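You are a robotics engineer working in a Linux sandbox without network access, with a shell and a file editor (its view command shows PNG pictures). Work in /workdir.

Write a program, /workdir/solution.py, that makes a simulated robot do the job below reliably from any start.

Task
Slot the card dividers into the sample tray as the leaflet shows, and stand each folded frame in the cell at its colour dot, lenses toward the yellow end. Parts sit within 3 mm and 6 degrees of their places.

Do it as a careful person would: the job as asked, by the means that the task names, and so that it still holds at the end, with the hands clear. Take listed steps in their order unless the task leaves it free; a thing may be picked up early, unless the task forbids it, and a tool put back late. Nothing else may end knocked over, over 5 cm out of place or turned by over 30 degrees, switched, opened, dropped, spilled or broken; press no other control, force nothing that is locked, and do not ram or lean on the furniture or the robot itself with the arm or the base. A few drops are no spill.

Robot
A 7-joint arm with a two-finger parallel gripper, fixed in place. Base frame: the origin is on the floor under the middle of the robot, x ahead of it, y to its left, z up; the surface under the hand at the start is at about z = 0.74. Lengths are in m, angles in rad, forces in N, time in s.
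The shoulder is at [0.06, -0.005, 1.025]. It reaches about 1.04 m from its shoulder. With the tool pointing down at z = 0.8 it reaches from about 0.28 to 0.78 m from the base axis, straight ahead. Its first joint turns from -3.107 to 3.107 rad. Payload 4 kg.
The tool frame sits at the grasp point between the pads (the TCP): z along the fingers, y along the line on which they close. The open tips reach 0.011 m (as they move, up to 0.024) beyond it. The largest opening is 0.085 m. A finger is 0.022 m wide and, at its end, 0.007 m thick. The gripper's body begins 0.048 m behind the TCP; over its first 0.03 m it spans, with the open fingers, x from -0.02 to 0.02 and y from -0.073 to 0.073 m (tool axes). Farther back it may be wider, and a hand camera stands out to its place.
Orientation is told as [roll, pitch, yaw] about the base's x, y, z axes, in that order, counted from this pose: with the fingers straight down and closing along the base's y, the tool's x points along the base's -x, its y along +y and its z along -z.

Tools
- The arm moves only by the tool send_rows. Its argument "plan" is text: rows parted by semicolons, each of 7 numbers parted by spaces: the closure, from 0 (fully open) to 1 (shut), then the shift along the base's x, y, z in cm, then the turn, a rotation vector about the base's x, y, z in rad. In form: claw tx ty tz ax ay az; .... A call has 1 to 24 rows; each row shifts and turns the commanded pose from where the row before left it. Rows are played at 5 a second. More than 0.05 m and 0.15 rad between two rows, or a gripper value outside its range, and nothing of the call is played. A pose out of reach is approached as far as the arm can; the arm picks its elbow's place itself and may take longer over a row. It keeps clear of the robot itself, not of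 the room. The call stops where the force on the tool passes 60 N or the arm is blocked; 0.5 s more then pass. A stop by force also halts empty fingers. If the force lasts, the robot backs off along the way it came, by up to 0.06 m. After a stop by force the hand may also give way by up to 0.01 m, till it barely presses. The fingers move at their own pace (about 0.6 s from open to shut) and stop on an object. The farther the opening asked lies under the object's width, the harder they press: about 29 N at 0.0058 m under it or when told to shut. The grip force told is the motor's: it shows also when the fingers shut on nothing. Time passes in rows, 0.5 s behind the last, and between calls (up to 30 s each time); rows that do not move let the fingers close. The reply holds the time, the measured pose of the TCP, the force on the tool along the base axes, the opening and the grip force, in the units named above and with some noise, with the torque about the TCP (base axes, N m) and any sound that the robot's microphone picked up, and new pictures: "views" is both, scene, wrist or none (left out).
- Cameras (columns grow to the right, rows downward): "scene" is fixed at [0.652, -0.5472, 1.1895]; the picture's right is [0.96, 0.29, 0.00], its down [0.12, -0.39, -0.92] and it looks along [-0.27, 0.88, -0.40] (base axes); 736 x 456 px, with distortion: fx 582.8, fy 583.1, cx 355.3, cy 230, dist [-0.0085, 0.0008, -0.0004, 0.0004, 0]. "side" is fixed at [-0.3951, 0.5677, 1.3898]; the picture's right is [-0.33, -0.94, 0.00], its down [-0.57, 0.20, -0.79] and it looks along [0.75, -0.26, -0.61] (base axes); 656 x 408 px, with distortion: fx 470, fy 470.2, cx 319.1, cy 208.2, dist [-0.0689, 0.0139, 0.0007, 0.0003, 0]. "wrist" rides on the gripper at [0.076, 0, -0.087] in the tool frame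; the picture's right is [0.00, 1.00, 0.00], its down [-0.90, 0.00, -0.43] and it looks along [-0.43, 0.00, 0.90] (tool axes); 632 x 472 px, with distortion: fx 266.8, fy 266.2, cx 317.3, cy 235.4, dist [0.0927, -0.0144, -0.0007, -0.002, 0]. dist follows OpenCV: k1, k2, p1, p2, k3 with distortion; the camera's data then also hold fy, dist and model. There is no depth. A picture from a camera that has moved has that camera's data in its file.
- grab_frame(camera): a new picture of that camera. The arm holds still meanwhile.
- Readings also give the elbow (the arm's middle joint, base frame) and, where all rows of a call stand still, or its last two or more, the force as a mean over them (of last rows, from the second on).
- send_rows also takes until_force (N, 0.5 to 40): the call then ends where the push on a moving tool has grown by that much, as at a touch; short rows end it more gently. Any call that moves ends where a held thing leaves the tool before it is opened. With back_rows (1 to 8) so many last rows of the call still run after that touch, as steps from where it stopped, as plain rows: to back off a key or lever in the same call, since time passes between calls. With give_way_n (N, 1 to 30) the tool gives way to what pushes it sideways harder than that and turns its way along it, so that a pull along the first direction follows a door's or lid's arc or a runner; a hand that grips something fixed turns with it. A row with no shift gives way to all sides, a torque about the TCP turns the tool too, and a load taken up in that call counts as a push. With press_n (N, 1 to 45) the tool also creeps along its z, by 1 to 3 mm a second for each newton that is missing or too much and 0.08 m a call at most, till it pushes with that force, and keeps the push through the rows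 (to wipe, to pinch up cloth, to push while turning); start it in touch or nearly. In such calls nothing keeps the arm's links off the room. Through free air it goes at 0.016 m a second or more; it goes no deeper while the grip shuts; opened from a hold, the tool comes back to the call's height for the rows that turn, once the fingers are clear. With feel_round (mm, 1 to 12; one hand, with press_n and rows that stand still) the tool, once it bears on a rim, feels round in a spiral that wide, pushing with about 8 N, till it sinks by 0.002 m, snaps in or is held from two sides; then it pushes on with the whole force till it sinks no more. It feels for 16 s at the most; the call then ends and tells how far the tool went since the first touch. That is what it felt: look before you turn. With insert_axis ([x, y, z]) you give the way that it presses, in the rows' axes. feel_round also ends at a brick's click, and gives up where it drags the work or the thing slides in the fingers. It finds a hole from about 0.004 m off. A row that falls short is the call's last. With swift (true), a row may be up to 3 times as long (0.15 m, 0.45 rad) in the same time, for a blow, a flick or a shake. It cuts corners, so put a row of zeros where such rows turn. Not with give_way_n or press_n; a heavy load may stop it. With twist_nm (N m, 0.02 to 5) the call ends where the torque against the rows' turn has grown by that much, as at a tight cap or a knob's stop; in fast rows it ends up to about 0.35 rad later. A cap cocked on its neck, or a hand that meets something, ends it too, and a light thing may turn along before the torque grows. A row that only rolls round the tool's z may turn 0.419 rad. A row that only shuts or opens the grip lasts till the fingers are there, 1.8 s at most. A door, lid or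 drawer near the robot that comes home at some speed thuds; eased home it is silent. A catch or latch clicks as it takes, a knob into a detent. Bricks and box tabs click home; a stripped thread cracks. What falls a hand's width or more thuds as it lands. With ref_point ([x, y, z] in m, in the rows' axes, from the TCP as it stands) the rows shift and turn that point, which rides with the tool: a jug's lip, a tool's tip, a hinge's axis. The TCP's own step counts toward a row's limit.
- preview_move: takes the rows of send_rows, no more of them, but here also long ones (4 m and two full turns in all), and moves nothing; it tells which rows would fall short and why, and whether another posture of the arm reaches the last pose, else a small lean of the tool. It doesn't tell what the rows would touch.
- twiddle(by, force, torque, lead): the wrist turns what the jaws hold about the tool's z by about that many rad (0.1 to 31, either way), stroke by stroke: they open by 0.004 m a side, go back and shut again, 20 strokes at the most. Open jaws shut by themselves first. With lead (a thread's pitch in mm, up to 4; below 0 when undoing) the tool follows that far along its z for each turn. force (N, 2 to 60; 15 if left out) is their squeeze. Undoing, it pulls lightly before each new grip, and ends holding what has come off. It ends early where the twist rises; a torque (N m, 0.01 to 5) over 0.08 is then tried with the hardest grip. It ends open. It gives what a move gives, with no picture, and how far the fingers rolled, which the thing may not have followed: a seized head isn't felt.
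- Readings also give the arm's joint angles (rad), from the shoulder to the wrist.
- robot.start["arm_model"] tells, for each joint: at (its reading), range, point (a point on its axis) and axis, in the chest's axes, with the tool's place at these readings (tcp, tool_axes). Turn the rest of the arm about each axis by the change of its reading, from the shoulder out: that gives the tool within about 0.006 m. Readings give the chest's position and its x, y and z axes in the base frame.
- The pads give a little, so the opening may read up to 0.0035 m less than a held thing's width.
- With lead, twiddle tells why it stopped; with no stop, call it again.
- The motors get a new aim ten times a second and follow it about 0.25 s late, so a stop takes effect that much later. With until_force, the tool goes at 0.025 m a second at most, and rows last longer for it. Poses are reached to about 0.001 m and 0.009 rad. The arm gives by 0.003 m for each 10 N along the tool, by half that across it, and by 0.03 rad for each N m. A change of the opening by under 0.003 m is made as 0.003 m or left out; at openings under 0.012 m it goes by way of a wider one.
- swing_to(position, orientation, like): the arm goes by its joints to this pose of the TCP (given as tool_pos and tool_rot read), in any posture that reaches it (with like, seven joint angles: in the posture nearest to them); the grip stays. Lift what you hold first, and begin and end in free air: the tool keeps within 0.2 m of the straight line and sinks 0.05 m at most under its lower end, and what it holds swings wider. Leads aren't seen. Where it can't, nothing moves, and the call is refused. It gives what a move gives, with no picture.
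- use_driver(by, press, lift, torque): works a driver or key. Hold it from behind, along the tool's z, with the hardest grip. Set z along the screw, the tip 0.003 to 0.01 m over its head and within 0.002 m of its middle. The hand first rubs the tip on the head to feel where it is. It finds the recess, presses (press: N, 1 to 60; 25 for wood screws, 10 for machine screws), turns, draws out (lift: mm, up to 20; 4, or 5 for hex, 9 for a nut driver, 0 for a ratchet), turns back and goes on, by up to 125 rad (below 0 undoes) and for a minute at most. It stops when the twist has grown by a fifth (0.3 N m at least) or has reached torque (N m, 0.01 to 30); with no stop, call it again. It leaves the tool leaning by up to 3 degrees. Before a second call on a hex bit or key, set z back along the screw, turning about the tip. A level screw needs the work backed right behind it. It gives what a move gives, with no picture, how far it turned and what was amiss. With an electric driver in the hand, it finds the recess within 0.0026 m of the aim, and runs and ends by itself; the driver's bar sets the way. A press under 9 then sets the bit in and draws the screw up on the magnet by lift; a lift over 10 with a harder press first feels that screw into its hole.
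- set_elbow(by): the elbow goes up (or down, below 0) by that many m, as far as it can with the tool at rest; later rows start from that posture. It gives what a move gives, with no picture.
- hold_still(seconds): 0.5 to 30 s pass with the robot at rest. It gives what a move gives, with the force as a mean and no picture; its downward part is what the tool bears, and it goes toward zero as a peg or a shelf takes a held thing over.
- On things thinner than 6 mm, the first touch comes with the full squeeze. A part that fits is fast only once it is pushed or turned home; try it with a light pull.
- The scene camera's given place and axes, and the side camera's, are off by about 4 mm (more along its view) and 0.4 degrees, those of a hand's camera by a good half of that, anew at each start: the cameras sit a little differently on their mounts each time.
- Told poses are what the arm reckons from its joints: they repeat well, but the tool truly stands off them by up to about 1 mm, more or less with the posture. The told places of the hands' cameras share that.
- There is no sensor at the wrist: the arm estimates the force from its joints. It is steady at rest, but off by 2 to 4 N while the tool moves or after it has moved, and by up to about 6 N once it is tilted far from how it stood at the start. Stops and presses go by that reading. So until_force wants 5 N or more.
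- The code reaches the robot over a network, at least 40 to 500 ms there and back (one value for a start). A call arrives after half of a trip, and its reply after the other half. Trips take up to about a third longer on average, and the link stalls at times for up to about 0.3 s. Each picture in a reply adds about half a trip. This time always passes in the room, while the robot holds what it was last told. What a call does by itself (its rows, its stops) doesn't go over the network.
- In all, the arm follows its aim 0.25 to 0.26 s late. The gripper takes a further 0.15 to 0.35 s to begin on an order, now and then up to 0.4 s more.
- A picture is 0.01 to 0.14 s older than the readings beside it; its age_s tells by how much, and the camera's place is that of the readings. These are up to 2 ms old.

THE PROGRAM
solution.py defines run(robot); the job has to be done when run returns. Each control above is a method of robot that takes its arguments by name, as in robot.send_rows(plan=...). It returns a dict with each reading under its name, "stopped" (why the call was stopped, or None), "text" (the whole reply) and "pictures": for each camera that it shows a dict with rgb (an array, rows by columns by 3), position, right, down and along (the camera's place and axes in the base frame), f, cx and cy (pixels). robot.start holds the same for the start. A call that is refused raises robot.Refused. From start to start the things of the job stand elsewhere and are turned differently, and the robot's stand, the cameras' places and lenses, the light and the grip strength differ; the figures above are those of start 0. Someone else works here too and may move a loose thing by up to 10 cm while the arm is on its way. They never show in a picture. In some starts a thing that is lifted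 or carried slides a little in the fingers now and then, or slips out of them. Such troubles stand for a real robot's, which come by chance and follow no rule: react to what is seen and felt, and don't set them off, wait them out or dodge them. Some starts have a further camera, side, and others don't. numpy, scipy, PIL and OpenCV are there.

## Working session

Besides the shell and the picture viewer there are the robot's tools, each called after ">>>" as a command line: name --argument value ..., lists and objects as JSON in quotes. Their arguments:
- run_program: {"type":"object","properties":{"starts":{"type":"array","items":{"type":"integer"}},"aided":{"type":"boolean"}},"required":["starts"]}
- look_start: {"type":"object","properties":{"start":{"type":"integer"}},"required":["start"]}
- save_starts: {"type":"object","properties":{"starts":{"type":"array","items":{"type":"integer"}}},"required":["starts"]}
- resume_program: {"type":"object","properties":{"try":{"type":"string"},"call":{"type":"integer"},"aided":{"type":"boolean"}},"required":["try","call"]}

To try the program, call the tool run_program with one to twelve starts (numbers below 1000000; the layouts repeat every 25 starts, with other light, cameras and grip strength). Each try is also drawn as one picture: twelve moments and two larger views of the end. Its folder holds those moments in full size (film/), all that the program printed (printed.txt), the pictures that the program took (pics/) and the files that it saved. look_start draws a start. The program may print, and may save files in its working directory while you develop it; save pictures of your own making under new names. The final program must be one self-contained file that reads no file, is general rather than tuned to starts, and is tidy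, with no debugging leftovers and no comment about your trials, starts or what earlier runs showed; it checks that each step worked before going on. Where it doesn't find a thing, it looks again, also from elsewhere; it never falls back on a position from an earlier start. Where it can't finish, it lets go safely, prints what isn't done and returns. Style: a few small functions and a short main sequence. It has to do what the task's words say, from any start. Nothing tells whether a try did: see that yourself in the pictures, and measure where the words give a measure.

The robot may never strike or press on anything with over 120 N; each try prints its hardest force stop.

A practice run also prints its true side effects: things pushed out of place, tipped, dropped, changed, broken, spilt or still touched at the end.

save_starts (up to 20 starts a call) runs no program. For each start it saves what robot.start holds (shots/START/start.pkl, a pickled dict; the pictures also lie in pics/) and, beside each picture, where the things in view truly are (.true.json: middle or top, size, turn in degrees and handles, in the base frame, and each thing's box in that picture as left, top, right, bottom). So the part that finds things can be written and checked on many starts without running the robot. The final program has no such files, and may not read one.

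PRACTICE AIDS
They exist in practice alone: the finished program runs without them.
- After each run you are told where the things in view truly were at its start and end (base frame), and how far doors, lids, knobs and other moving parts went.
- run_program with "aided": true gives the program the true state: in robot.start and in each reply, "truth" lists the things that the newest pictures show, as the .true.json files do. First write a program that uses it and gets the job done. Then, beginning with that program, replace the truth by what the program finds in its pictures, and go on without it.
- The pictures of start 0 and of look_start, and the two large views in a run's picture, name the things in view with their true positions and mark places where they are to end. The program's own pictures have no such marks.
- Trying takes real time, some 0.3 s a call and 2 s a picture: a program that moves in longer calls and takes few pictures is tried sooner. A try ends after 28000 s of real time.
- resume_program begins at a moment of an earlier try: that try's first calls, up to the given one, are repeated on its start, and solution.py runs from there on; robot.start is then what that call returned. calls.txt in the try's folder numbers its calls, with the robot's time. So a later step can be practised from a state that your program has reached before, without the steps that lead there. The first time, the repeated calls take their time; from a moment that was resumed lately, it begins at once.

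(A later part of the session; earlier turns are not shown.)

```bash
cd /workdir; cat src/e_arm.py src/f_bench.py
```

```text
# ---------------------------------------------------------------- the arm

SHOULDER = np.array([0.06, 0.0, 1.025])
WRIST = np.array([0, 0, 0.3095])    # the wrist's centre in the hand frame
NEAREST, REACH = 0.28, 0.72         # from the shoulder to the wrist
STROKE = 85.1 * MM
CRUISE = TABLE + 0.12
ROUGH = np.array([1.2, 1.2, 1.2, 12, 12, 12]) * MM
FINE = np.array([0.7, 0.7, 1.2, 12, 12, 12]) * MM


def polar(T):
    """A hand pose as azimuth, radius, height, the wrist's turn from its middle, pitch and roll."""
    x, y, z = T[:3, 3] - [*SHOULDER[:2], 0]
    roll, pitch, yaw = Rotation.from_matrix(T[:3, :3]).as_euler("xyz")
    wrist = apply(T, WRIST) - SHOULDER
    azimuth = np.arctan2(y, x)
    aside = wrap(np.arctan2(wrist[1], wrist[0]) - azimuth)
    return np.array([azimuth, np.hypot(x, y), z, wrap(yaw - azimuth - aside + np.pi) + aside, pitch, roll])


def from_polar(azimuth, radius, z, turn, pitch=0.0, roll=0.0):
    x, y = SHOULDER[:2] + radius * np.array([np.cos(azimuth), np.sin(azimuth)])
    return pose(x, y, z, azimuth + turn - np.pi, pitch, roll)


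def stretch(T):
    return norm(apply(T, WRIST) - SHOULDER)


def effort(T):
    """How awkward a hand pose is: too far or too near, or near the end of the wrist's turn."""
    return 100 * max(0, stretch(T) - REACH, NEAREST - stretch(T)) + (polar(T)[3] / np.pi) ** 6


def leaned(T, depth=0.0):
    """The hand pose, leaned outward about a point that deep under the TCP just far enough to be in reach."""
    pivot = apply(T, np.array([0, 0, -depth]))
    axis = unit(np.cross(pivot - SHOULDER, [0, 0, 1]))
    for angle in np.radians(range(45)):
        lean = pose(*pivot) @ step_pose(np.r_[0, 0, 0, axis * angle]) @ pose(*-pivot) @ T
        if stretch(lean) <= REACH:
            break
    return lean


class Arm:
    """Moves the hand; keeps the commanded pose, the newest readings, and where it took and last held a thing."""

    def __init__(self, robot):
        self.robot, self.readings = robot, robot.start
        self.aim, self.claw, self.mount = self.hand, 0.0, MOUNT
        self.taken_at = self.held_at = None

    @property
    def hand(self):
        roll, pitch, yaw = self.readings["tool_rot"]
        return pose(*self.readings["tool_pos"], yaw, pitch, roll)

    @property
    def width(self):
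        return self.readings["grip_width"]

    def play(self, poses, **options):
        """Plays one row for each pose; tells whether the last one was reached."""
        for first in range(0, len(poses), 24):
            rows = []
            for T in poses[first:first + 24]:
                turn = Rotation.from_matrix(T[:3, :3] @ self.aim[:3, :3].T).as_rotvec()
                rows.append(" ".join(f"{v:.5f}" for v in (self.claw, *100 * (T - self.aim)[:3, 3], *turn)))
                self.aim = T
            self.readings = self.robot.send_rows(plan="; ".join(rows), **options)
            short = self.readings["stopped"] or (abs(pose_step(inv(self.aim) @ self.hand)) > 8 * ROUGH).any()
            if short:
                self.aim = self.hand
            if self.taken_at is not None:
                self.held_at = self.hand
                if self.width < 1 * MM or "left the tool" in str(short):
                    self.taken_at = None
                    raise Trouble("it slipped out of the fingers")
            if short:
                return False
        return True

    def line(self, *stops, step=0.03, **options):
        """Moves straight from pose to pose."""
        poses = [self.aim]
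        for T in stops:
            start, whole = poses[-1], pose_step(inv(poses[-1]) @ T)
            count = int(max(norm(whole[:3]) / step, norm(whole[3:]) / 0.12)) + 1
            poses += [start @ step_pose(whole * (k + 1) / count) for k in range(count)]
        return self.play(poses[1:], **options)

    def feel(self, *stops):
        """Moves gently from pose to pose, and stops at a touch."""
        return self.line(*stops, step=4 * MM, until_force=7)

    def touch(self, T):
        """Moves gently to a pose where the fingers, or what they hold, may just bear on something."""
        if not self.feel(pose(*4 * MM * unit((self.aim - T)[:3, 3])) @ T):
            raise Trouble("something was in the way")
        self.line(T)

    def lift(self, by):
        self.line(leaned(raised(self.aim, by)))

    def arc(self, *stops):
        """Moves round the shoulder through the poses, turning the wrist the way that its joint allows."""
        poses, start = [], polar(self.aim)
        for end in map(polar, stops):
            change = abs(end - start)
            length = norm([change[0] * max(start[1], end[1]), change[1], change[2]])
            count = int(max(length / 0.04, (change[0] + change[3:].sum()) / 0.14)) + 1
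            poses += [from_polar(*p) for p in np.linspace(start, end, count + 1)[1:]]
            start = end
        if not self.play(poses):
            raise Trouble("the arm did not get there")

    def travel(self, T):
        """Goes to a pose over the things on the bench, and on the near side of the leaflet."""
        start, end = polar(self.aim), polar(T)
        z, radius, way = max(start[2], end[2]), min(start[1], end[1], 0.62), []
        if norm((T - self.aim)[:3, 3]) > 0.13 or norm((end - start)[3:]) > 0.6:
            way = [from_polar(azimuth, radius, max(z, CRUISE), turn) for azimuth, _, _, turn, _, _ in (start, end)]
            z = CRUISE
        up, down = (leaned(raised(P, max(0, z - P[2, 3]))) for P in (self.aim, T))
        self.arc(up, *way, down, leaned(T))

    def trim(self, T, tolerance=ROUGH):
        """Moves to a pose in free air, and takes out what the arm is off by."""
        self.line(T)
        for _ in range(6):
            off = pose_step(inv(T) @ self.hand)
            if (abs(off) > 8 * ROUGH).any():
                raise Trouble("the arm did not get there")
            if (abs(off) < tolerance).all():
                return
            self.line(self.aim @ step_pose(-0.7 * off))

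    def swing(self, T):
        """Goes to a pose by the joints, into the posture with the elbow up."""
        azimuth, _, _, turn, _, _ = polar(T)
        self.readings = self.robot.swing_to(
            position=T[:3, 3].tolist(), orientation=Rotation.from_matrix(T[:3, :3]).as_euler("xyz").tolist(),
            like=[azimuth, 0.5, 0, 1.3, 0, 1.3, turn])
        self.aim = self.hand

    def open_to(self, width):
        self.claw, self.taken_at = 1 - width / STROKE, None
        self.play([self.aim])

    def grip(self, thinnest, thickest):
        """Shuts the fingers, and checks that what they hold is as thick as it should be."""
        before = self.width
        self.open_to(0)
        if not thinnest < self.width < thickest:
            self.open_to(before)
            raise Trouble("the fingers missed it")
        self.taken_at = self.held_at = self.aim

    def release(self):
        """Opens the fingers a little, and draws them out."""
        self.open_to(self.width + 5 * MM)
        self.line(leaned(self.aim @ pose(z=0.045)))

    def back_off(self):
        """Puts a held thing back where it came from, and takes the hand up."""
        with suppress(Trouble):
            if self.taken_at is not None:
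                self.travel(raised(self.taken_at, 0.05))
                self.feel(self.taken_at)
                self.release()
        self.lift(max(0.02, CRUISE - self.aim[2, 3]))

    def look(self):
        return View(self.robot.grab_frame(camera="wrist")["pictures"]["wrist"], self.mount, self.width)


# ---------------------------------------------------------------- where things are

SURVEY_HEIGHT = 1.08


class Bench:
    """Keeps the things' poses and the cards in them, and looks for a thing that is not where it was."""

    def __init__(self, arm):
        self.arm, self.poses, self.views, self.dots = arm, {}, [], []
        self.searches = dict.fromkeys(SHAPES, 0)
        self.cards = {"tray": [], "long holder": [(LONG_CARD, pose(0, y, FLOOR)) for y in LONG_SLOTS],
                      "short holder": [(SHORT_CARD, pose(0, y, FLOOR)) for y in SHORT_SLOTS]}

    def scene(self, name):
        """A tray or holder with its cards."""
        T = self.locate(name)
        return [(SHAPES[name], T)] + [(card, T @ place) for card, place in self.cards[name]]

    def obstacles(self, views):
        """All that is known to stand on the bench; the tray and the holders are measured anew where they show."""
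        for name in self.cards:
            (shape, T), *cards = self.scene(name)
            found = best(fit(views, shape, T, cards, reaches=(first, 12, 6, 3, 2)) for first in (12, 24))
            if found.share > 0.6 and found.count > 100:
                self.poses[name] = slid(T, found.pose)
        return [(GUIDES, self.locate("tray"))] + [part for name in self.cards for part in self.scene(name)] + [
            (BULK if name in FRAMES else SHAPES[name], T) for name, T in self.poses.items() if name not in self.cards]

    def survey(self, attempt):
        """Pictures of the whole bench from above the leaflet, from another side at each attempt."""
        arm, self.views = self.arm, []
        radius, turn = ((0.55, np.pi / 2), (0.6, -np.pi / 2), (0.55, 2.3))[attempt % 3]
        if "tray" in self.poses:
            azimuths = polar(self.poses["tray"])[0] + np.radians(range(-72, 55, 18))
        else:
            azimuths = np.radians(range(-40 - 36 * attempt, 105 + 18 * attempt, 18))
        arm.travel(from_polar(polar(arm.aim)[0], radius, SURVEY_HEIGHT, turn))
        for azimuth in azimuths:
            arm.arc(from_polar(azimuth, radius, SURVEY_HEIGHT, turn))
            self.views.append(arm.look())

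    def locate(self, name):
        """A thing's pose; where it is not known, the whole bench is searched."""
        for attempt in range(3):
            if name not in self.poses and self.searches[name] < 6:
                self.searches[name] += 1
                self.survey(attempt)
                self.poses = spot(self.views) | self.poses
                if name in FRAMES and name not in self.poses:
                    self.seek_on_top(name)
        if name not in self.poses:
            raise Trouble(f"the {name}{' frame' * (name in FRAMES)} was not found")
        return self.poses[name]

    def seek_on_top(self, colour):
        """Searches the newest survey for a frame that has fallen on the short holder or on the dividers."""
        for name, top in (("short holder", HOLDER_TOP), ("tray", FLOOR + CARD_HEIGHT)):
            if name in self.poses:
                T = raised(self.poses[name], top) @ FACE_DOWN
                view = min(self.views, key=lambda view: norm(view.eye - T[:3, 3]))
                found = fit_frame(view, FRAMES[colour], T, self.scene(name), LYING_ANYWHERE, 4000)
                if found.share > 0.5:
                    self.poses[colour] = slid(T, found.pose)

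    def measure(self, name, view, others=()):
        """Fits a thing near its last pose; tells whether it is there, and else forgets that pose."""
        T = self.poses[name]
        if name in FRAMES:
            scene = [part for other in self.cards if other in self.poses for part in self.scene(other)]
            found = fit_frame(view, FRAMES[name], T, scene, leeway(T))
            if found.share < 0.42 and upright(T):
                T = T @ TOPPLED
                found = fit_frame(view, FRAMES[name], T, scene, LYING)
        else:
            scene = [*self.scene(name)[1:], *others]
            found = best([fit([view], SHAPES[name], T, scene), fit([view], SHAPES[name], T, scene, reaches=(3, 2, 2))])
        there = found.share > 0.42 and found.count > 30 and (name in FRAMES or found.ends > 0.3)
        if there:
            self.poses[name] = slid(T, found.pose)
        else:
            del self.poses[name]
        return there

    def visit(self, name, stance, held=None):
        """Takes the hand to a pose given in the tray's or a holder's frame, and measures that from there."""
        for _ in range(3):
            self.arm.travel(self.locate(name) @ stance)
            view = self.arm.look()
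            if self.measure(name, view, [(held[0], view.hand @ held[1])] if held else []):
                return view
        raise Trouble(f"the {name} did not show where it was")

    def easiest(self, name, stances):
        return min(stances, key=lambda stance: effort(self.locate(name) @ stance))

    def get_ready(self):
        """Finds the tray, the camera's true mount and the colours of the dots."""
        arm, views = self.arm, []
        arm.lift(SURVEY_HEIGHT - arm.aim[2, 3])
        arm.swing(from_polar(polar(arm.hand)[0], 0.5, SURVEY_HEIGHT, np.pi / 2))
        self.poses.clear()
        azimuth, radius = polar(self.locate("tray"))[:2]
        for turn in (1.7, 0, -1.7):
            arm.travel(from_polar(azimuth, min(radius, 0.62), TABLE + 0.2, turn))
            views.append(arm.look())
        mount, tray = calibrate(views, self.poses["tray"])
        if min(fit([view], TRAY, tray, reaches=(2,)).share for view in views) < 0.6:
            raise Trouble("the pictures of the tray do not agree")
        for view in self.views:
            view.camera = view.hand @ mount
        arm.mount, self.poses = mount, spot(self.views) | {"tray": slid(self.poses["tray"], tray)}
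        stances = [pose(*TRAY.dots.mean(0), yaw) @ pose(0.05, 0, 0.11) for yaw in (np.pi / 2, -np.pi / 2)]
        self.dots = read_dots(self.visit("tray", self.easiest("tray", stances)), self.poses["tray"])
```

```bash
cd /workdir; cat src/g_cards.py src/h_frames.py src/z_main.py
```

```text
# ---------------------------------------------------------------- the dividers

IN_SLOT = np.array([3, 2, 0.3, 3, 2, 8]) * MM
IN_FINGERS = np.array([0.05, 2, 0.5, 5, 5, 10]) * MM
UNSEATED = np.array([2, 1, 10, 30, 60, 5]) * MM


class Divider:
    """A card that goes from its holder into one of the tray's seats (its ways round in the same slots)."""

    def __init__(self, bench, name, card, holder, seats):
        self.bench, self.arm, self.name = bench, bench.arm, name
        self.card, self.half, self.holder, self.seats = card, card.half, holder, seats
        self.seat, self.held, self.stray = seats[0], None, None

    def grip(self, pitch=0.0, tips=11.5 * MM):
        """The hand in the card's frame, where the camera looks straight down on the card's end."""
        return pose(87 * MM - self.half, 0, tips + 11 * MM * np.sin(pitch), pitch=pitch) @ pose(z=TIP)

    def choose(self, places):
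        """The easiest of the places to take the card at, with a grip that also suits a seat."""
        tray = self.bench.locate("tray")
        options = product(places, np.radians(range(0, 26, 2)), self.seats)
        T, pitch, self.seat = min(options, key=lambda o: effort(raised(o[0] @ self.grip(o[1]), 0.02))
                                  + effort(tray @ o[2] @ self.grip(o[1])) + 3 * o[1])
        return T, self.grip(pitch)

    def pinch(self, T, grip):
        """Takes the standing card by its faces."""
        self.arm.trim(leaned(T @ grip, TIP))
        self.arm.grip(1 * MM, 4 * MM)
        self.held = inv(self.arm.hand) @ T

    def take(self):
        """Takes the next card from the holder."""
        bench, arm, left = self.bench, self.arm, self.bench.cards[self.holder]
        holder = bench.locate(self.holder)
        T, grip = self.choose([holder @ left[0][1] @ flip for flip in FLIPS])
        arm.open_to(20 * MM)
        bench.visit(self.holder, raised(inv(holder) @ T @ grip, 0.07))
        T = bench.poses[self.holder] @ inv(holder) @ T
        arm.trim(leaned(raised(T @ grip, 0.025)))
        found = fit([arm.look()], self.card, T, bench.scene(self.holder)[:1], IN_SLOT, (5, 3, 2))
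        if found.share > 0.5:
            self.pinch(slid(T, found.pose), grip)
        else:
            self.stray = Stray(bench, self.card, T)
        left.pop(0)

    def recover(self):
        """Gets the fallen card back into the fingers, top edge up."""
        for _ in range(5):
            move = self.stray.next_move(self.stray.find())
            if isinstance(move, Push):
                self.stray.shift(move)
                continue
            T, pinch, by_foot = move
            self.held = self.stray.take(T, pinch)
            self.arm.lift(0.06)
            if not by_foot:
                return self.regrip()
            self.turn_over()
        raise Trouble("the fallen card could not be picked up")

    def turn_over(self):
        """Lays a card that is held by its foot across the tray, where its top edge can be reached."""
        arm, tray = self.arm, self.bench.locate("tray")
        places = [tray @ pose(self.seat[0, 3] + 15 * MM, 0, 0.05, side * np.pi / 2, roll=-side * np.pi / 4) for side in (1, -1)]
        T = min(places, key=lambda T: effort(T @ inv(self.held)) + stretch(T @ inv(self.held)))
        arm.travel(T @ inv(self.held))
        arm.feel(raised(arm.aim, -0.033))
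        arm.release()
        self.stray.near, self.held = T, None

    def regrip(self):
        """Stands the held card on the long holder, and moves the loosened fingers along it to the usual grip."""
        bench, arm = self.bench, self.arm
        holder = bench.locate("long holder")
        T, grip = self.choose([holder @ pose(z=HOLDER_TOP) @ flip for flip in FLIPS])
        bench.visit("long holder", raised(inv(holder) @ T @ inv(self.held), 0.05), (self.card, self.held))
        T = bench.poses["long holder"] @ inv(holder) @ T
        arm.trim(raised(T @ inv(self.held), 0.025))
        arm.feel(raised(arm.aim, -0.035))
        arm.open_to(13 * MM)
        arm.line(T @ grip, step=0.01)
        self.pinch(T, grip)

    def in_hand(self, view, held, reaches):
        """Measures how the card sits in the fingers: by its sides, then by where its top edge ends."""
        T = fit([view], self.card, view.hand @ held, self.bench.scene("tray"), IN_FINGERS, reaches).pose
        along = np.arange(14, -14, -0.1) * MM
        top = np.array([[x - self.half, 0, CARD_HEIGHT] for x in along])
        colours = sample(view.rgb, view.project(apply(T, top))[None])[0]
        change = norm(colours[8:] - colours[:-8], axis=1)
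        first = np.argmax(change > 25)
        return inv(view.hand) @ T @ pose(along[4 + first + change[first:first + 10].argmax()] if first else 0)

    def tilted(self, along, z):
        """The card over its seat, with the end under the camera that high and the other end higher."""
        return pose(along - self.half, 0, z, pitch=np.radians(-2)) @ pose(self.half)

    def insert(self):
        """Lines the held card up with its seat, lowers it in and lets go."""
        bench, arm, card, seat, held = self.bench, self.arm, self.card, self.seat, self.held
        way = [pose(z=CARD_HEIGHT + 4 * MM), pose(z=0.5 * MM)] if card is SHORT_CARD else [
            self.tilted(2 * MM, WALL + 5 * MM), self.tilted(2 * MM, 10 * MM), *[self.tilted(-2 * MM, 10 * MM)] * 3,
            pose(-2 * MM, 0, 8 * MM)]
        view = bench.visit("tray", pose(0, -0.7 * seat[1, 3]) @ seat @ pose(0.035, 0, 0.06) @ inv(held), (card, held))
        for reaches in ((14, 8, 4, 2), (3, 2)):
            held = self.in_hand(view, held, reaches)
            over = leaned(bench.poses["tray"] @ seat @ way[0] @ inv(held), -held[2, 3])
            if len(reaches) > 2:
                arm.line(over)
                view = arm.look()
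                if not bench.measure("tray", view, [(card, view.hand @ held)]):
                    raise Trouble("the tray did not show where it was")
        arm.trim(over, np.array([0.35, 0.65, 1.2, 12, 6, 5]) * MM)
        home = bench.poses["tray"] @ seat
        arm.feel(*[home @ T @ inv(home @ way[0]) @ arm.aim for T in way[1:]])
        arm.open_to(13 * MM)
        arm.lift(0.05)

    def move(self):
        if self.held is not None:
            self.stray, self.held = Stray(self.bench, self.card, self.arm.held_at @ self.held), None
        if self.stray is None:
            self.take()
        if self.stray is not None:
            self.recover()
        self.arm.lift(0.05)
        self.insert()

    def is_home(self):
        """Looks at the seat from its side, for a card with both ends down."""
        bench, seat = self.bench, self.seat
        view = bench.visit("tray", bench.easiest("tray", [seat @ pose(z=0.1, yaw=yaw) for yaw in (np.pi / 2, -np.pi / 2)]))
        home = bench.poses["tray"] @ seat
        guesses = [pose(z=(a + b) / 2, pitch=(a - b) / 2 / self.half) for a in (0, 15 * MM) for b in (0, 15 * MM)]
        found = best(fit([view], self.card, home @ guess, bench.scene("tray"), UNSEATED, (6, 4, 2)) for guess in guesses)
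        ends = apply(inv(home) @ found.pose, np.array([[-1, 0, 0], [1, 0, 0]]) * self.half)
        if found.share < 0.55 or found.count < 40 or abs(ends[:, 2]).max() > 3.5 * MM:
            return False
        bench.cards["tray"].append((self.card, seat))
        return True


def dividers(bench):
    """The long dividers go in first, and the short ones across them."""
    return [Divider(bench, f"long divider {n + 1}", LONG_CARD, "long holder", [pose(0, y, FLOOR, np.pi)])
            for n, y in enumerate((RAIL, -RAIL))] + [
            Divider(bench, f"short divider {n + 1}", SHORT_CARD, "short holder",
                    [pose((n - 2) * PITCH, 0, FLOOR, yaw) for yaw in (np.pi / 2, -np.pi / 2)]) for n in range(5)]


# ---------------------------------------------------------------- the frames

LOOSE = np.array([5, 3, 3, 200, 100, 120]) * MM
IN_CELL = np.array([6, 6, 0.5, 2, 2, 100]) * MM

# The hand in a frame's axes, the opening to come with, and how the frame rests when it is set down.
Grip = namedtuple("Grip", "pose opening rest")


def bridge_grip(T, target):
    """For a standing frame: one finger before the bridge and one behind the temples, as upright as reach allows."""
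    def hand(flip, pitch, roll):
        return MIDDLE @ pose(roll=roll) @ pose(yaw=flip, pitch=pitch) @ pose(z=TIP - 9 * MM)

    options = [(flip, pitch, roll) for flip in (0, np.pi) for pitch in np.radians(range(-28, 29, 2))
               for roll in np.radians(range(-24, 25, 3))]
    return Grip(hand(*min(options, key=lambda o: effort(T @ hand(*o)) + 2.5 * o[1] ** 2 + 5 * o[2] ** 2
                          + min(1.5, effort(target @ hand(*o[:2], 0))))), 33 * MM, STANDING)


def fallen_grip(T):
    """For a fallen frame: across a lens, leaning so that it can be set upright; out of reach, by both temples."""
    hand = pose(-34.6 * MM, -7 * MM, 20.5 * MM, np.pi / 2, np.radians(74)) @ pose(11 * MM, 0, 18.3 * MM)
    if stretch(T @ hand @ pose(z=0.03)) < REACH:
        return Grip(hand, 63 * MM, STANDING)
    hands = [MIDDLE @ pose(roll=-np.pi / 2) @ pose(z=TIP - 3 * MM) @ flip for flip in FLIPS]
    return Grip(inv(T) @ leaned(min((T @ hand for hand in hands), key=effort), TIP - 8 * MM), 16 * MM, FACE_DOWN)


class Frame:
    """A frame that goes into the cell at its dot, with its lenses toward the yellow end."""

    def __init__(self, bench, colour, index):
        self.bench, self.arm, self.colour, self.name = bench, bench.arm, colour, f"{colour} frame"
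        self.cell = pose((index - 2.5) * PITCH - 7.3 * MM, 0, FLOOR, -np.pi / 2)
        self.off = None

    def pinch(self, T, grip, lift):
        """Comes down on the frame along the fingers and takes it; gives its pose in the hand."""
        arm, hand = self.arm, leaned(T @ grip.pose, TIP)
        over = leaned(hand @ pose(z=0.03), TIP)
        arm.open_to(grip.opening)
        arm.travel(over)
        arm.trim(over, FINE)
        arm.touch(hand @ inv(over) @ arm.aim)
        arm.grip(grip.opening - 15 * MM, grip.opening - 2 * MM)
        held = inv(arm.hand) @ T
        arm.lift(lift)
        return held

    def in_hand(self, view, held, scene):
        """Measures how the frame sits in the fingers, which may have set it square to them."""
        found = fit_frame(view, FRAMES[self.colour], view.hand @ held, scene, LOOSE)
        return inv(view.hand) @ found.pose if found.share > 0.4 else held

    def take(self, target):
        """Takes the frame from where it stands or lies; gives its pose in the hand, and the grip."""
        bench, arm = self.bench, self.arm
        for _ in range(3):
            T = bench.locate(self.colour)
            grip = bridge_grip(T, target) if upright(T) else fallen_grip(T)
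            arm.travel(min((raised(T @ grip.pose @ pose(0.03, y), 0.06) for y in (0.055, -0.055)), key=stretch))
            if bench.measure(self.colour, arm.look()) and upright(bench.poses[self.colour]) == upright(T):
                held = self.pinch(bench.poses[self.colour], grip, 0.06)
                return self.in_hand(arm.look(), held, ()), grip
        raise Trouble("it did not show where it was")

    def set_down(self, T, held, height):
        """Lowers the held frame from a height until it rests, and lets go; held by a lens, it lands rims first."""
        lean = pose(roll=np.radians(4) * (abs(held[1, 0]) > 0.5))
        self.arm.trim(raised(T @ lean @ inv(held), height), FINE)
        self.arm.touch(raised(self.arm.aim, -height - 1 * MM))
        self.arm.release()
        self.bench.poses[self.colour] = T

    def carry(self, held):
        """Carries the held frame into its cell."""
        bench = self.bench
        view = bench.visit("tray", raised(self.cell @ inv(held), 0.045))
        self.set_down(bench.poses["tray"] @ self.cell, self.in_hand(view, held, bench.scene("tray")), 0.033)

    def stage(self, held, rest):
        """Sets the held frame on the empty short holder, with the hand over the edge, to take it afresh."""
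        bench, arm, holder = self.bench, self.arm, self.bench.locate("short holder")
        others = [T for colour, T in bench.poses.items() if colour in FRAMES and colour != self.colour]
        if bench.cards["short holder"] or any(on_holder(T, holder) for T in others):
            raise Trouble("there is no free place to set it down")
        places = [holder @ pose(z=HOLDER_TOP, yaw=yaw) @ pose(0, 25 * MM) @ rest for yaw in np.radians(range(0, 360, 3))]
        T = min(places, key=lambda T: effort(raised(T @ inv(held), 0.045)) + abs(polar(T @ inv(held))[3]))
        arm.travel(raised(T @ inv(held), 0.045))
        self.set_down(T, self.in_hand(arm.look(), held, bench.scene("short holder")), 0.033)

    def move(self):
        target = self.bench.locate("tray") @ self.cell
        if self.off is not None:
            grip = bridge_grip(target, target)._replace(opening=31 * MM)
            return self.set_down(target, self.pinch(target @ self.off, grip, 5 * MM), 5 * MM)
        for _ in range(4):
            held, grip = self.take(target)
            if upright(held) and stretch(raised(target @ inv(held), 0.033)) < REACH + 5 * MM:
                return self.carry(held)
            self.stage(held, grip.rest)
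        return None

    def is_home(self):
        """Looks into the cell; keeps how far off the frame is, if it stands there."""
        bench, self.off = self.bench, None
        stances = [self.cell @ MIDDLE @ pose(yaw=yaw) @ pose(0.025, 0, 0.075) for yaw in (np.pi / 2, -np.pi / 2)]
        view = bench.visit("tray", bench.easiest("tray", stances))
        target = bench.poses["tray"] @ self.cell
        found = fit_frame(view, FRAMES[self.colour], target, bench.scene("tray"), IN_CELL)
        if found.share < 0.45:
            return False
        self.off = inv(target) @ slid(target, found.pose)
        return norm(self.off[:2, 3]) < 1.8 * MM and abs(yaw_of(self.off)) < np.radians(3)


# ---------------------------------------------------------------- the job

def attempt(arm, step):
    """Runs a step; gives its result, or else backs off and gives what went wrong."""
    try:
        return step(), None
    except (Trouble, arm.robot.Refused) as trouble:
        with suppress(Trouble, arm.robot.Refused):
            arm.back_off()
        return None, str(trouble)


def place(arm, parts):
    """Moves the parts in turn until each is seen at its place; gives the reasons for those that never are."""
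    undone = dict.fromkeys(parts)
    for _ in range(6):
        for part in list(undone):
            undone[part] = attempt(arm, part.move)[1] or "it does not sit at its place"
            if attempt(arm, part.is_home)[0]:
                del undone[part]
    return undone


def run(robot):
    arm = Arm(robot)
    bench = Bench(arm)
    if all(attempt(arm, bench.get_ready)[1] for _ in range(3)):
        print("Not done: nothing is placed, as the tray was not made out.")
        return
    frames = [Frame(bench, colour, index) for index, colour in enumerate(bench.dots)]
    undone = {}
    for parts in [[divider] for divider in dividers(bench)] + [frames]:
        undone |= dict.fromkeys(parts, "it has to wait for a divider") if undone else place(arm, parts)
    if not undone:
        undone = place(arm, [frame for frame in frames if not attempt(arm, frame.is_home)[0]])
    attempt(arm, lambda: arm.lift(0.1))
    for part, reason in undone.items():
        print(f"Not done: {part.name}: {reason}.")
```

```bash
cd /workdir; cat dev/aid.py; cat dev/x_cdrop.py; cat dev/t_pin.py; ls runs/038_start24; grep -n "" runs/038_start24/printed.txt | tail -40
```

```text
# ================= development harness
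import pickle,sys,traceback
np.set_printoptions(suppress=True,linewidth=200,precision=2)
def show(T): return np.r_[T[:3,3]*1000,np.degrees(Rotation.from_matrix(T[:3,:3]).as_euler('xyz'))]
LOG=[]; SPY=None
def P(*a): LOG.append(' '.join(str(x) for x in (SPY.n,len(SPY.log)-1,*a)))
def stack(): return '/'.join(f.name for f in traceback.extract_stack() if f.name in WATCH)
WATCH=set('survey locate get_ready visit take pinch insert inspect is_home in_hand carry stage set_down trim touch feel grip open_to lift travel back_off release shift recover find drag stand_up regrip turn_over'.split())
class Spy:
    def __init__(s,robot):
        s.r=robot; s.start=robot.start; s.Refused=robot.Refused; s.log=[]; s.truth={}; s.last=robot.start; s.note(robot.start); s.n=0; s.now=[]; s.moves=[]; s.parts=[]
    def note(s,r):
        for t in r.get('truth') or []:
            if 'centre' in t and 'size' in t:
                for k in list(s.truth):
                    if k[0]==t['name'] and norm(np.subtract(k[1],t['centre']))<.012: del s.truth[k]
                s.truth[(t['name'],tuple(t['centre']))]=t
    def get(s,n): return [t for t in s.truth.values() if t['name']==n]
    def grab_frame(s,**k):
        r=s.r.grab_frame(**k); s.note(r); s.n+=1; s.now=r.get('truth') or []
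        p=dict(r['pictures'][k['camera']]); p['rgb']=cv2.imencode('.png',p['rgb'])[1]
        s.log.append(dict(tag=stack(),pic=p,width=s.last['grip_width'],truth=r.get('truth'),call=s.n,cam=k['camera']))
        return r
    def __getattr__(s,name):
        def f(**k):
            r=getattr(s.r,name)(**k); s.n+=1
            if 'grip_width' in r:
                s.last=r; tag=stack()
                s.moves.append((s.n,tag,{k:r[k] for k in ('time_s','tool_pos','tool_rot','contact_force','grip_width','grasp_force','stopped','joint angles')}))
                if 'short' in r['text']: P(tag,'SHORT',r['text'][:330].replace('\n',' '),r['joint angles'])
                if r['stopped'] or tag.endswith('insert/feel') or tag.endswith('touch') or tag.endswith('shift') or tag.endswith('feel') or tag.endswith('grip/open_to') or 'sound' in r['text'] or 'thud' in r['text']:
                    P(tag,'z %.1f F %s w %.1f %s'%(1000*(r['tool_pos'][2]-TABLE),r['contact_force'],r['grip_width']*1000,str(r['stopped'])[:110]),r.get('sound',''))
            return r
        return f
def tpose(t):
    T=pose(*t['centre'][:2],TABLE,np.radians(t['yaw']))
    if t['name']=='sample tray': T=T@pose(.004,.007)
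    if t['name']=='short divider holder': T=T@pose(yaw=np.pi/2)
    if 'card' in t['name']: T=raised(T,t['foot_top_z'][0]-TABLE)
    if t['name']=='sample frame':
        T=raised(T,t['foot_top_z'][0]-TABLE)
        if t['tilt']>80 and t['foot_top_z'][1]-t['foot_top_z'][0]<.016: T=T@FACE_DOWN
    return T
NAMES={id(TRAY):('tray','sample tray'),id(LONG_CARD):('lcard','long card divider'),id(SHORT_CARD):('scard','short card divider'),id(LONG_HOLDER):('lhold','long divider holder'),id(SHORT_HOLDER):('shold','short divider holder'),**{id(w):(c,'sample frame') for c,w in FRAMES.items()}}
_fit=fit; _best=best; _ff=fit_frame; QUIET=[0]
def note(shape,T,f):
    nm,tn=NAMES.get(id(shape),('?','?'))
    c=[t for t in SPY.now if t['name']==tn]; e=''
    if c:
        t=min(c,key=lambda t:norm((tpose(t)-f.pose)[:3,3])); d=show(inv(f.pose)@tpose(t)); e='true %.1f %.1f %.1f yaw %.1f tilt %d'%(*d[:3],(d[5]+90)%180-90,t['tilt'])
        if 'card' in nm:
            C=f.pose@CENTRE; t=min(c,key=lambda t:norm(t['centre']-C[:3,3])); e='true %s yaw %.1f tilt %.0f/%d'%(apply(inv(C),np.array(t['centre']))/MM,(t['yaw']-np.degrees(yaw_of(C))+90)%180-90,np.degrees(np.arccos(min(1,C[2,2]))),t['tilt'])
    SPY.log[-1].setdefault('fits',[]).append((nm,T,f.pose,f.share,f.ends,f.count))
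    P(stack(),nm,'%.2f %.2f %d'%f[1:],'d',show(inv(T)@f.pose),e)
def fit(views,shape,T,*a,**k):
    f=_fit(views,shape,T,*a,**k)
    if not QUIET[0] and not stack().endswith('locate'): note(shape,T,f)
    return f
def fit_frame(view,frame,T,*a):
    QUIET[0]=1; f=_ff(view,frame,T,*a); QUIET[0]=0; note(frame,T,f); return f
_flc=fit_loose_card
def fit_loose_card(views,card,T,*a):
    SPY.log[-1]['loose']=(card is LONG_CARD,T,[([k for k,v in globals().items() if v is s and k.isupper()][0],Q) for s,Q in a[0]],a[1],dict(BENCH_.poses))
    QUIET[0]=1; f=_flc(views,card,T,*a); QUIET[0]=0; note(card,T@inv(CENTRE),f)
    print('FOUND %.2f %d'%(f.share,f.count),show(inv(BENCH_.poses['tray'])@f.pose@CENTRE).round().astype(int),LOG[-1].split('true')[-1]); return f
def _log(cls,name,what):
    f=getattr(cls,name)
    def g(self,*a): print(name.upper(),what(self,*a)); return f(self,*a)
    setattr(cls,name,g)
_log(Stray,'take',lambda s,T,p:'x %.0f roll %.0f d %.0f'%(p.pose[0,3]/MM,np.degrees(p.roll),28*np.cos(p.roll)+(tip_depth(p.opening)-(inv(pose(roll=p.roll))@p.pose)[2,3])/MM)+str(polar(T@p.pose)))
_log(Stray,'shift',lambda s,p:('STAND' if len(p.hands)>2 else 'ALONG',round(p.opening/MM),bool(p.grazing),*[show(inv(BENCH_.poses['tray'])@h)[:3].round().astype(int).tolist() for h in (p.hands[0],p.hands[1])]))
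_log(Divider,'turn_over',lambda s:'')
_print=print
def print(*a): P('PRINT',*a); _print(SPY.n,len(SPY.log)-1,*a)
_Bench=Bench.__init__
def _init(self,arm):
    global BENCH_; BENCH_=self; _Bench(self,arm)
Bench.__init__=_init
_spot=spot
def spot(views):
    QUIET[0]=1; r=_spot(views); QUIET[0]=0; P('SPOT',{k:list(map(int,show(T))) for k,T in r.items()})
    if SPY.n>32 or len(r)<10: print('SEARCH',stack(),len(r),[k for k,T in r.items() if not upright(T)])
    return r
_ti=Trouble.__init__
def _tinit(self,m): _ti(self,m); print('TROUBLE',stack(),m)
Trouble.__init__=_tinit
def _wrap(cls):
    mv,ih=cls.move,cls.is_home
    def move(self): P('MOVE',self.name); SPY.parts.append(self.name); return mv(self)
    def is_home(self):
        r=ih(self); (print if getattr(self,'stray',None) and r else P)('HOME',self.name,r); return r
    cls.move,cls.is_home=move,is_home
_wrap(Divider); _wrap(Frame)
_stage=Frame.stage
def _st(self,*a): print('STAGE',self.name); return _stage(self,*a)
Frame.stage=_st
_run=run
def run(robot):
    global SPY; SPY=Spy(robot)
    try: _run(SPY)
    finally:
        for t in SPY.now:
            if t.get('tilt',0)>12: _print('TILTED',t['name'],t['centre'],t['yaw'],t['tilt'],t['foot_top_z'])
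        _print('again',[n for i,n in enumerate(SPY.parts) if n in SPY.parts[:i]],'dots',BENCH_.dots==list(FRAMES),'pics',len(SPY.log),'calls',SPY.n,'time',SPY.last['time_s'])
        open('log.txt','w').write('\n'.join(LOG)+'\n')
        pickle.dump(dict(log=SPY.log,truth=list(SPY.truth.values()),mount=BENCH_.arm.mount,moves=SPY.moves,start=SPY.start.get('truth'),poses=BENCH_.poses),open('log.pkl','wb'))

# lets each card go once on its way (practice only)
_insert = Divider.insert; DROPPED_ = set(); SEED = 1; CHANCE = 1.0
def insert(d):
    arm, bench = d.arm, d.bench
    lots = np.random.default_rng(int(abs(bench.poses['tray'][0,3])*1e3) + 1000 * len(DROPPED_) + 77777 * SEED)
    if d.name in DROPPED_: return _insert(d)
    DROPPED_.add(d.name)
    if lots.random() > CHANCE: return _insert(d)
    way = []; arm.play = lambda poses, **k: way.extend(poses) or True
    arm.travel(bench.poses['tray'] @ pose(0, -0.7 * d.seat[1, 3]) @ d.seat @ pose(0.035, 0, 0.06) @ inv(d.held)); del arm.play
    k = lots.integers(1, len(way) + 1); arm.play(way[:max(0, k - 8)]); way = (way + way[-1:] * 3)[max(0, k - 8):k + 2]; rows = []
    for n, T in enumerate(way):
        turn = Rotation.from_matrix(T[:3, :3] @ arm.aim[:3, :3].T).as_rotvec()
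        rows.append(" ".join(f"{v:.5f}" for v in (1 if n < len(way) - 4 else .93, *100 * (T - arm.aim)[:3, 3], *turn))); arm.aim = T
    arm.readings = arm.robot.send_rows(plan="; ".join(rows)); arm.aim = arm.held_at = arm.hand; arm.taken_at = None; arm.claw = .93
    raise Trouble("DROP " + d.name)
Divider.insert = insert
def _run(robot):
    arm = Arm(robot); bench = Bench(arm); bench.get_ready()
    for d in dividers(bench):
        undone = place(arm, [d])
        if undone: print('UNDONE', d.name, undone[d]); break
_place = place
def place(arm, parts):
    undone = dict.fromkeys(parts)
    for _ in range(4):
        for part in list(undone):
            undone[part] = attempt(arm, part.move)[1] or "it does not sit at its place"
            if attempt(arm, part.is_home)[0]: del undone[part]
    return undone
from lib import *
for run in sorted(sum([glob.glob(f'/workdir/runs/{r}*') for r in sys.argv[1:]],[])):
    L=pickle.load(open(run+'/log.pkl','rb'))
    for i,(n,tag,m) in enumerate(L['moves']):
        if 'recover/take/grip' in tag and 'touch' in L['moves'][i-1][1]:
            e=[e for e in L['log'] if e['call']<n][-1]; fits=[f for f in e['fits'] if 'card' in f[0]]; nm,T0,T,sh,_,_=fits[-1]
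            m0=L['moves'][i-1][2]; r,p,y=m0['tool_rot']; H=pose(*m0['tool_pos'],y,p,r); K=inv(H)@T
            if abs(show(K)[3])<8: continue
            C=T@CENTRE; t=min([t for t in e['truth'] if 'card' in t['name']],key=lambda t:norm(t['centre']-C[:3,3])); err=inv(H)[:3,:3]@(t['centre']-C[:3,3])
            x=(inv(K))[0,3]; top=apply(K,np.array([x,0,.028])); foot=apply(K,np.array([x,0,0.])); w=m0['grip_width']; tp=tip_depth(w)
            print(run[-11:],n,nm,'x%4.0f'%(x/MM),'w %.0f->%.1f'%(w/MM,m['grip_width']/MM),'rel',show(K)[3:].round(),'top y %.1f depth %.1f foot y %.1f'%(top[1]/MM,(top[2]+tp)/MM,foot[1]/MM),'err',err/MM,'card z %.1f roll %.0f'%((apply(H,top)[2]-TABLE)/MM,np.degrees(np.arccos(T[2,2]))),'r %.2f'%polar(H)[1],'F',m0['contact_force'])
calls.txt
film
film.png
log.pkl
log.txt
pics
printed.txt
solution.py
6:117 34 FOUND 0.98 809 [  0  76  25   0  -3 179]  [-1.51  0.64  0.79] yaw 0.0 tilt 3/3
7:117 34 TAKE x 0 roll 0 d 12[ 0.88  0.64  0.79  1.23  0.06 -0.  ]
8:155 39 HOME long divider 1 True
9:164 41 TROUBLE insert DROP long divider 2
10:173 45 FOUND 0.97 881 [  76 -148    9  104    1 -165]  [-0.79 -0.01 -0.48] yaw -0.1 tilt 104/106
11:173 45 SHIFT ('ALONG', 12, True, [-82, -189, 24], [-65, -185, 24])
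12:187 48 FOUND 0.97 947 [  88 -139    1   90    0 -163]  [-1.02 -0.46 -0.59] yaw 0.2 tilt 90/90
13:187 48 SHIFT ('ALONG', 0, True, [244, -93, 24], [172, -115, 24])
14:199 51 FOUND 0.97 903 [  17 -160    1   90    0 -163]  [-1.85 -0.36  0.11] yaw 0.2 tilt 90/90
15:199 51 SHIFT ('STAND', 40, True, [6, -131, 23], [13, -150, 23])
16:212 54 FOUND 0.96 723 [  27 -189    1   90    0 -157]  [-1.07 -0.21 -0.49] yaw -0.2 tilt 90/90
17:212 54 SHIFT ('ALONG', 12, False, [-123, -252, 33], [-108, -246, 33])
18:225 57 FOUND 0.97 672 [  27 -189    1   90    0 -157]  [-0.81 -0.46 -0.58] yaw -0.2 tilt 90/90
19:225 57 SHIFT ('ALONG', 12, False, [-123, -252, 33], [-107, -245, 33])
20:234 57 TROUBLE recover the fallen card could not be picked up
21:243 61 FOUND 0.96 666 [  27 -189    1   90    0 -157]  [-0.71 -0.35 -0.57] yaw -0.2 tilt 90/90
22:243 61 SHIFT ('ALONG', 12, False, [-123, -252, 33], [-107, -245, 33])
23:257 64 FOUND 0.94 653 [  27 -189    1   90    0 -157]  [-0.85  0.3  -0.54] yaw -0.2 tilt 90/90
24:257 64 SHIFT ('ALONG', 12, False, [-123, -252, 33], [-108, -246, 33])
25:272 67 FOUND 0.96 664 [  27 -189    1   90    0 -157]  [-0.89 -0.05 -0.64] yaw -0.2 tilt 90/90
26:272 67 SHIFT ('ALONG', 12, False, [-123, -252, 33], [-108, -246, 33])
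27:287 70 FOUND 0.97 663 [  27 -189    1   90    0 -157]  [-0.82  0.16 -0.67] yaw -0.2 tilt 90/90
28:287 70 SHIFT ('ALONG', 12, False, [-123, -252, 33], [-108, -246, 33])
29:301 73 FOUND 0.96 657 [  27 -189    2   90    0 -157]  [-1.17 -0.96 -0.64] yaw -0.2 tilt 90/90
30:301 73 SHIFT ('ALONG', 12, False, [-123, -252, 33], [-108, -245, 33])
31:310 73 TROUBLE recover the fallen card could not be picked up
32:319 77 FOUND 0.95 652 [  27 -189    2   90    0 -157]  [-1.08 -0.57 -0.69] yaw -0.2 tilt 90/90
33:319 77 SHIFT ('ALONG', 12, False, [-123, -252, 33], [-109, -246, 33])
34:332 80 FOUND 0.96 658 [  27 -189    1   90    0 -157]  [-0.88 -0.34 -0.65] yaw -0.2 tilt 90/90
35:332 80 SHIFT ('ALONG', 12, False, [-123, -252, 33], [-107, -245, 33])
36:346 83 FOUND 0.96 653 [  27 -189    2   90    0 -157]  [-1.04 -0.62 -0.64] yaw -0.2 tilt 90/90
37:346 83 SHIFT ('ALONG', 12, False, [-123, -252, 33], [-108, -246, 33])
38:360 86 FOUND 0.96 656 [  27 -189    1   90    0 -157]  [-1.03 -0.48 -0.57] yaw -0.2 tilt 90/90
39:360 86 SHIFT ('ALONG', 12, False, [-123, -252, 33], [-108, -245, 33])
40:375 89 FOUND 0.96 655 [  27 -189    1   90    0 -157]  [-1.05 -0.44 -0.67] yaw -0.2 tilt 90/90
41:375 89 SHIFT ('ALONG', 12, False, [-123, -252, 33], [-108, -246, 33])
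42:384 89 TROUBLE recover the fallen card could not be picked up
43:387 90 UNDONE long divider 2 the fallen card could not be picked up
44:TILTED long card divider [0.258, 0.333, 0.741] -36.0 90 [0.74, 0.742]
45:again ['long divider 1', 'long divider 1', 'long divider 1', 'long divider 2', 'long divider 2', 'long divider 2'] dots True pics 91 calls 387 time 978.0
```

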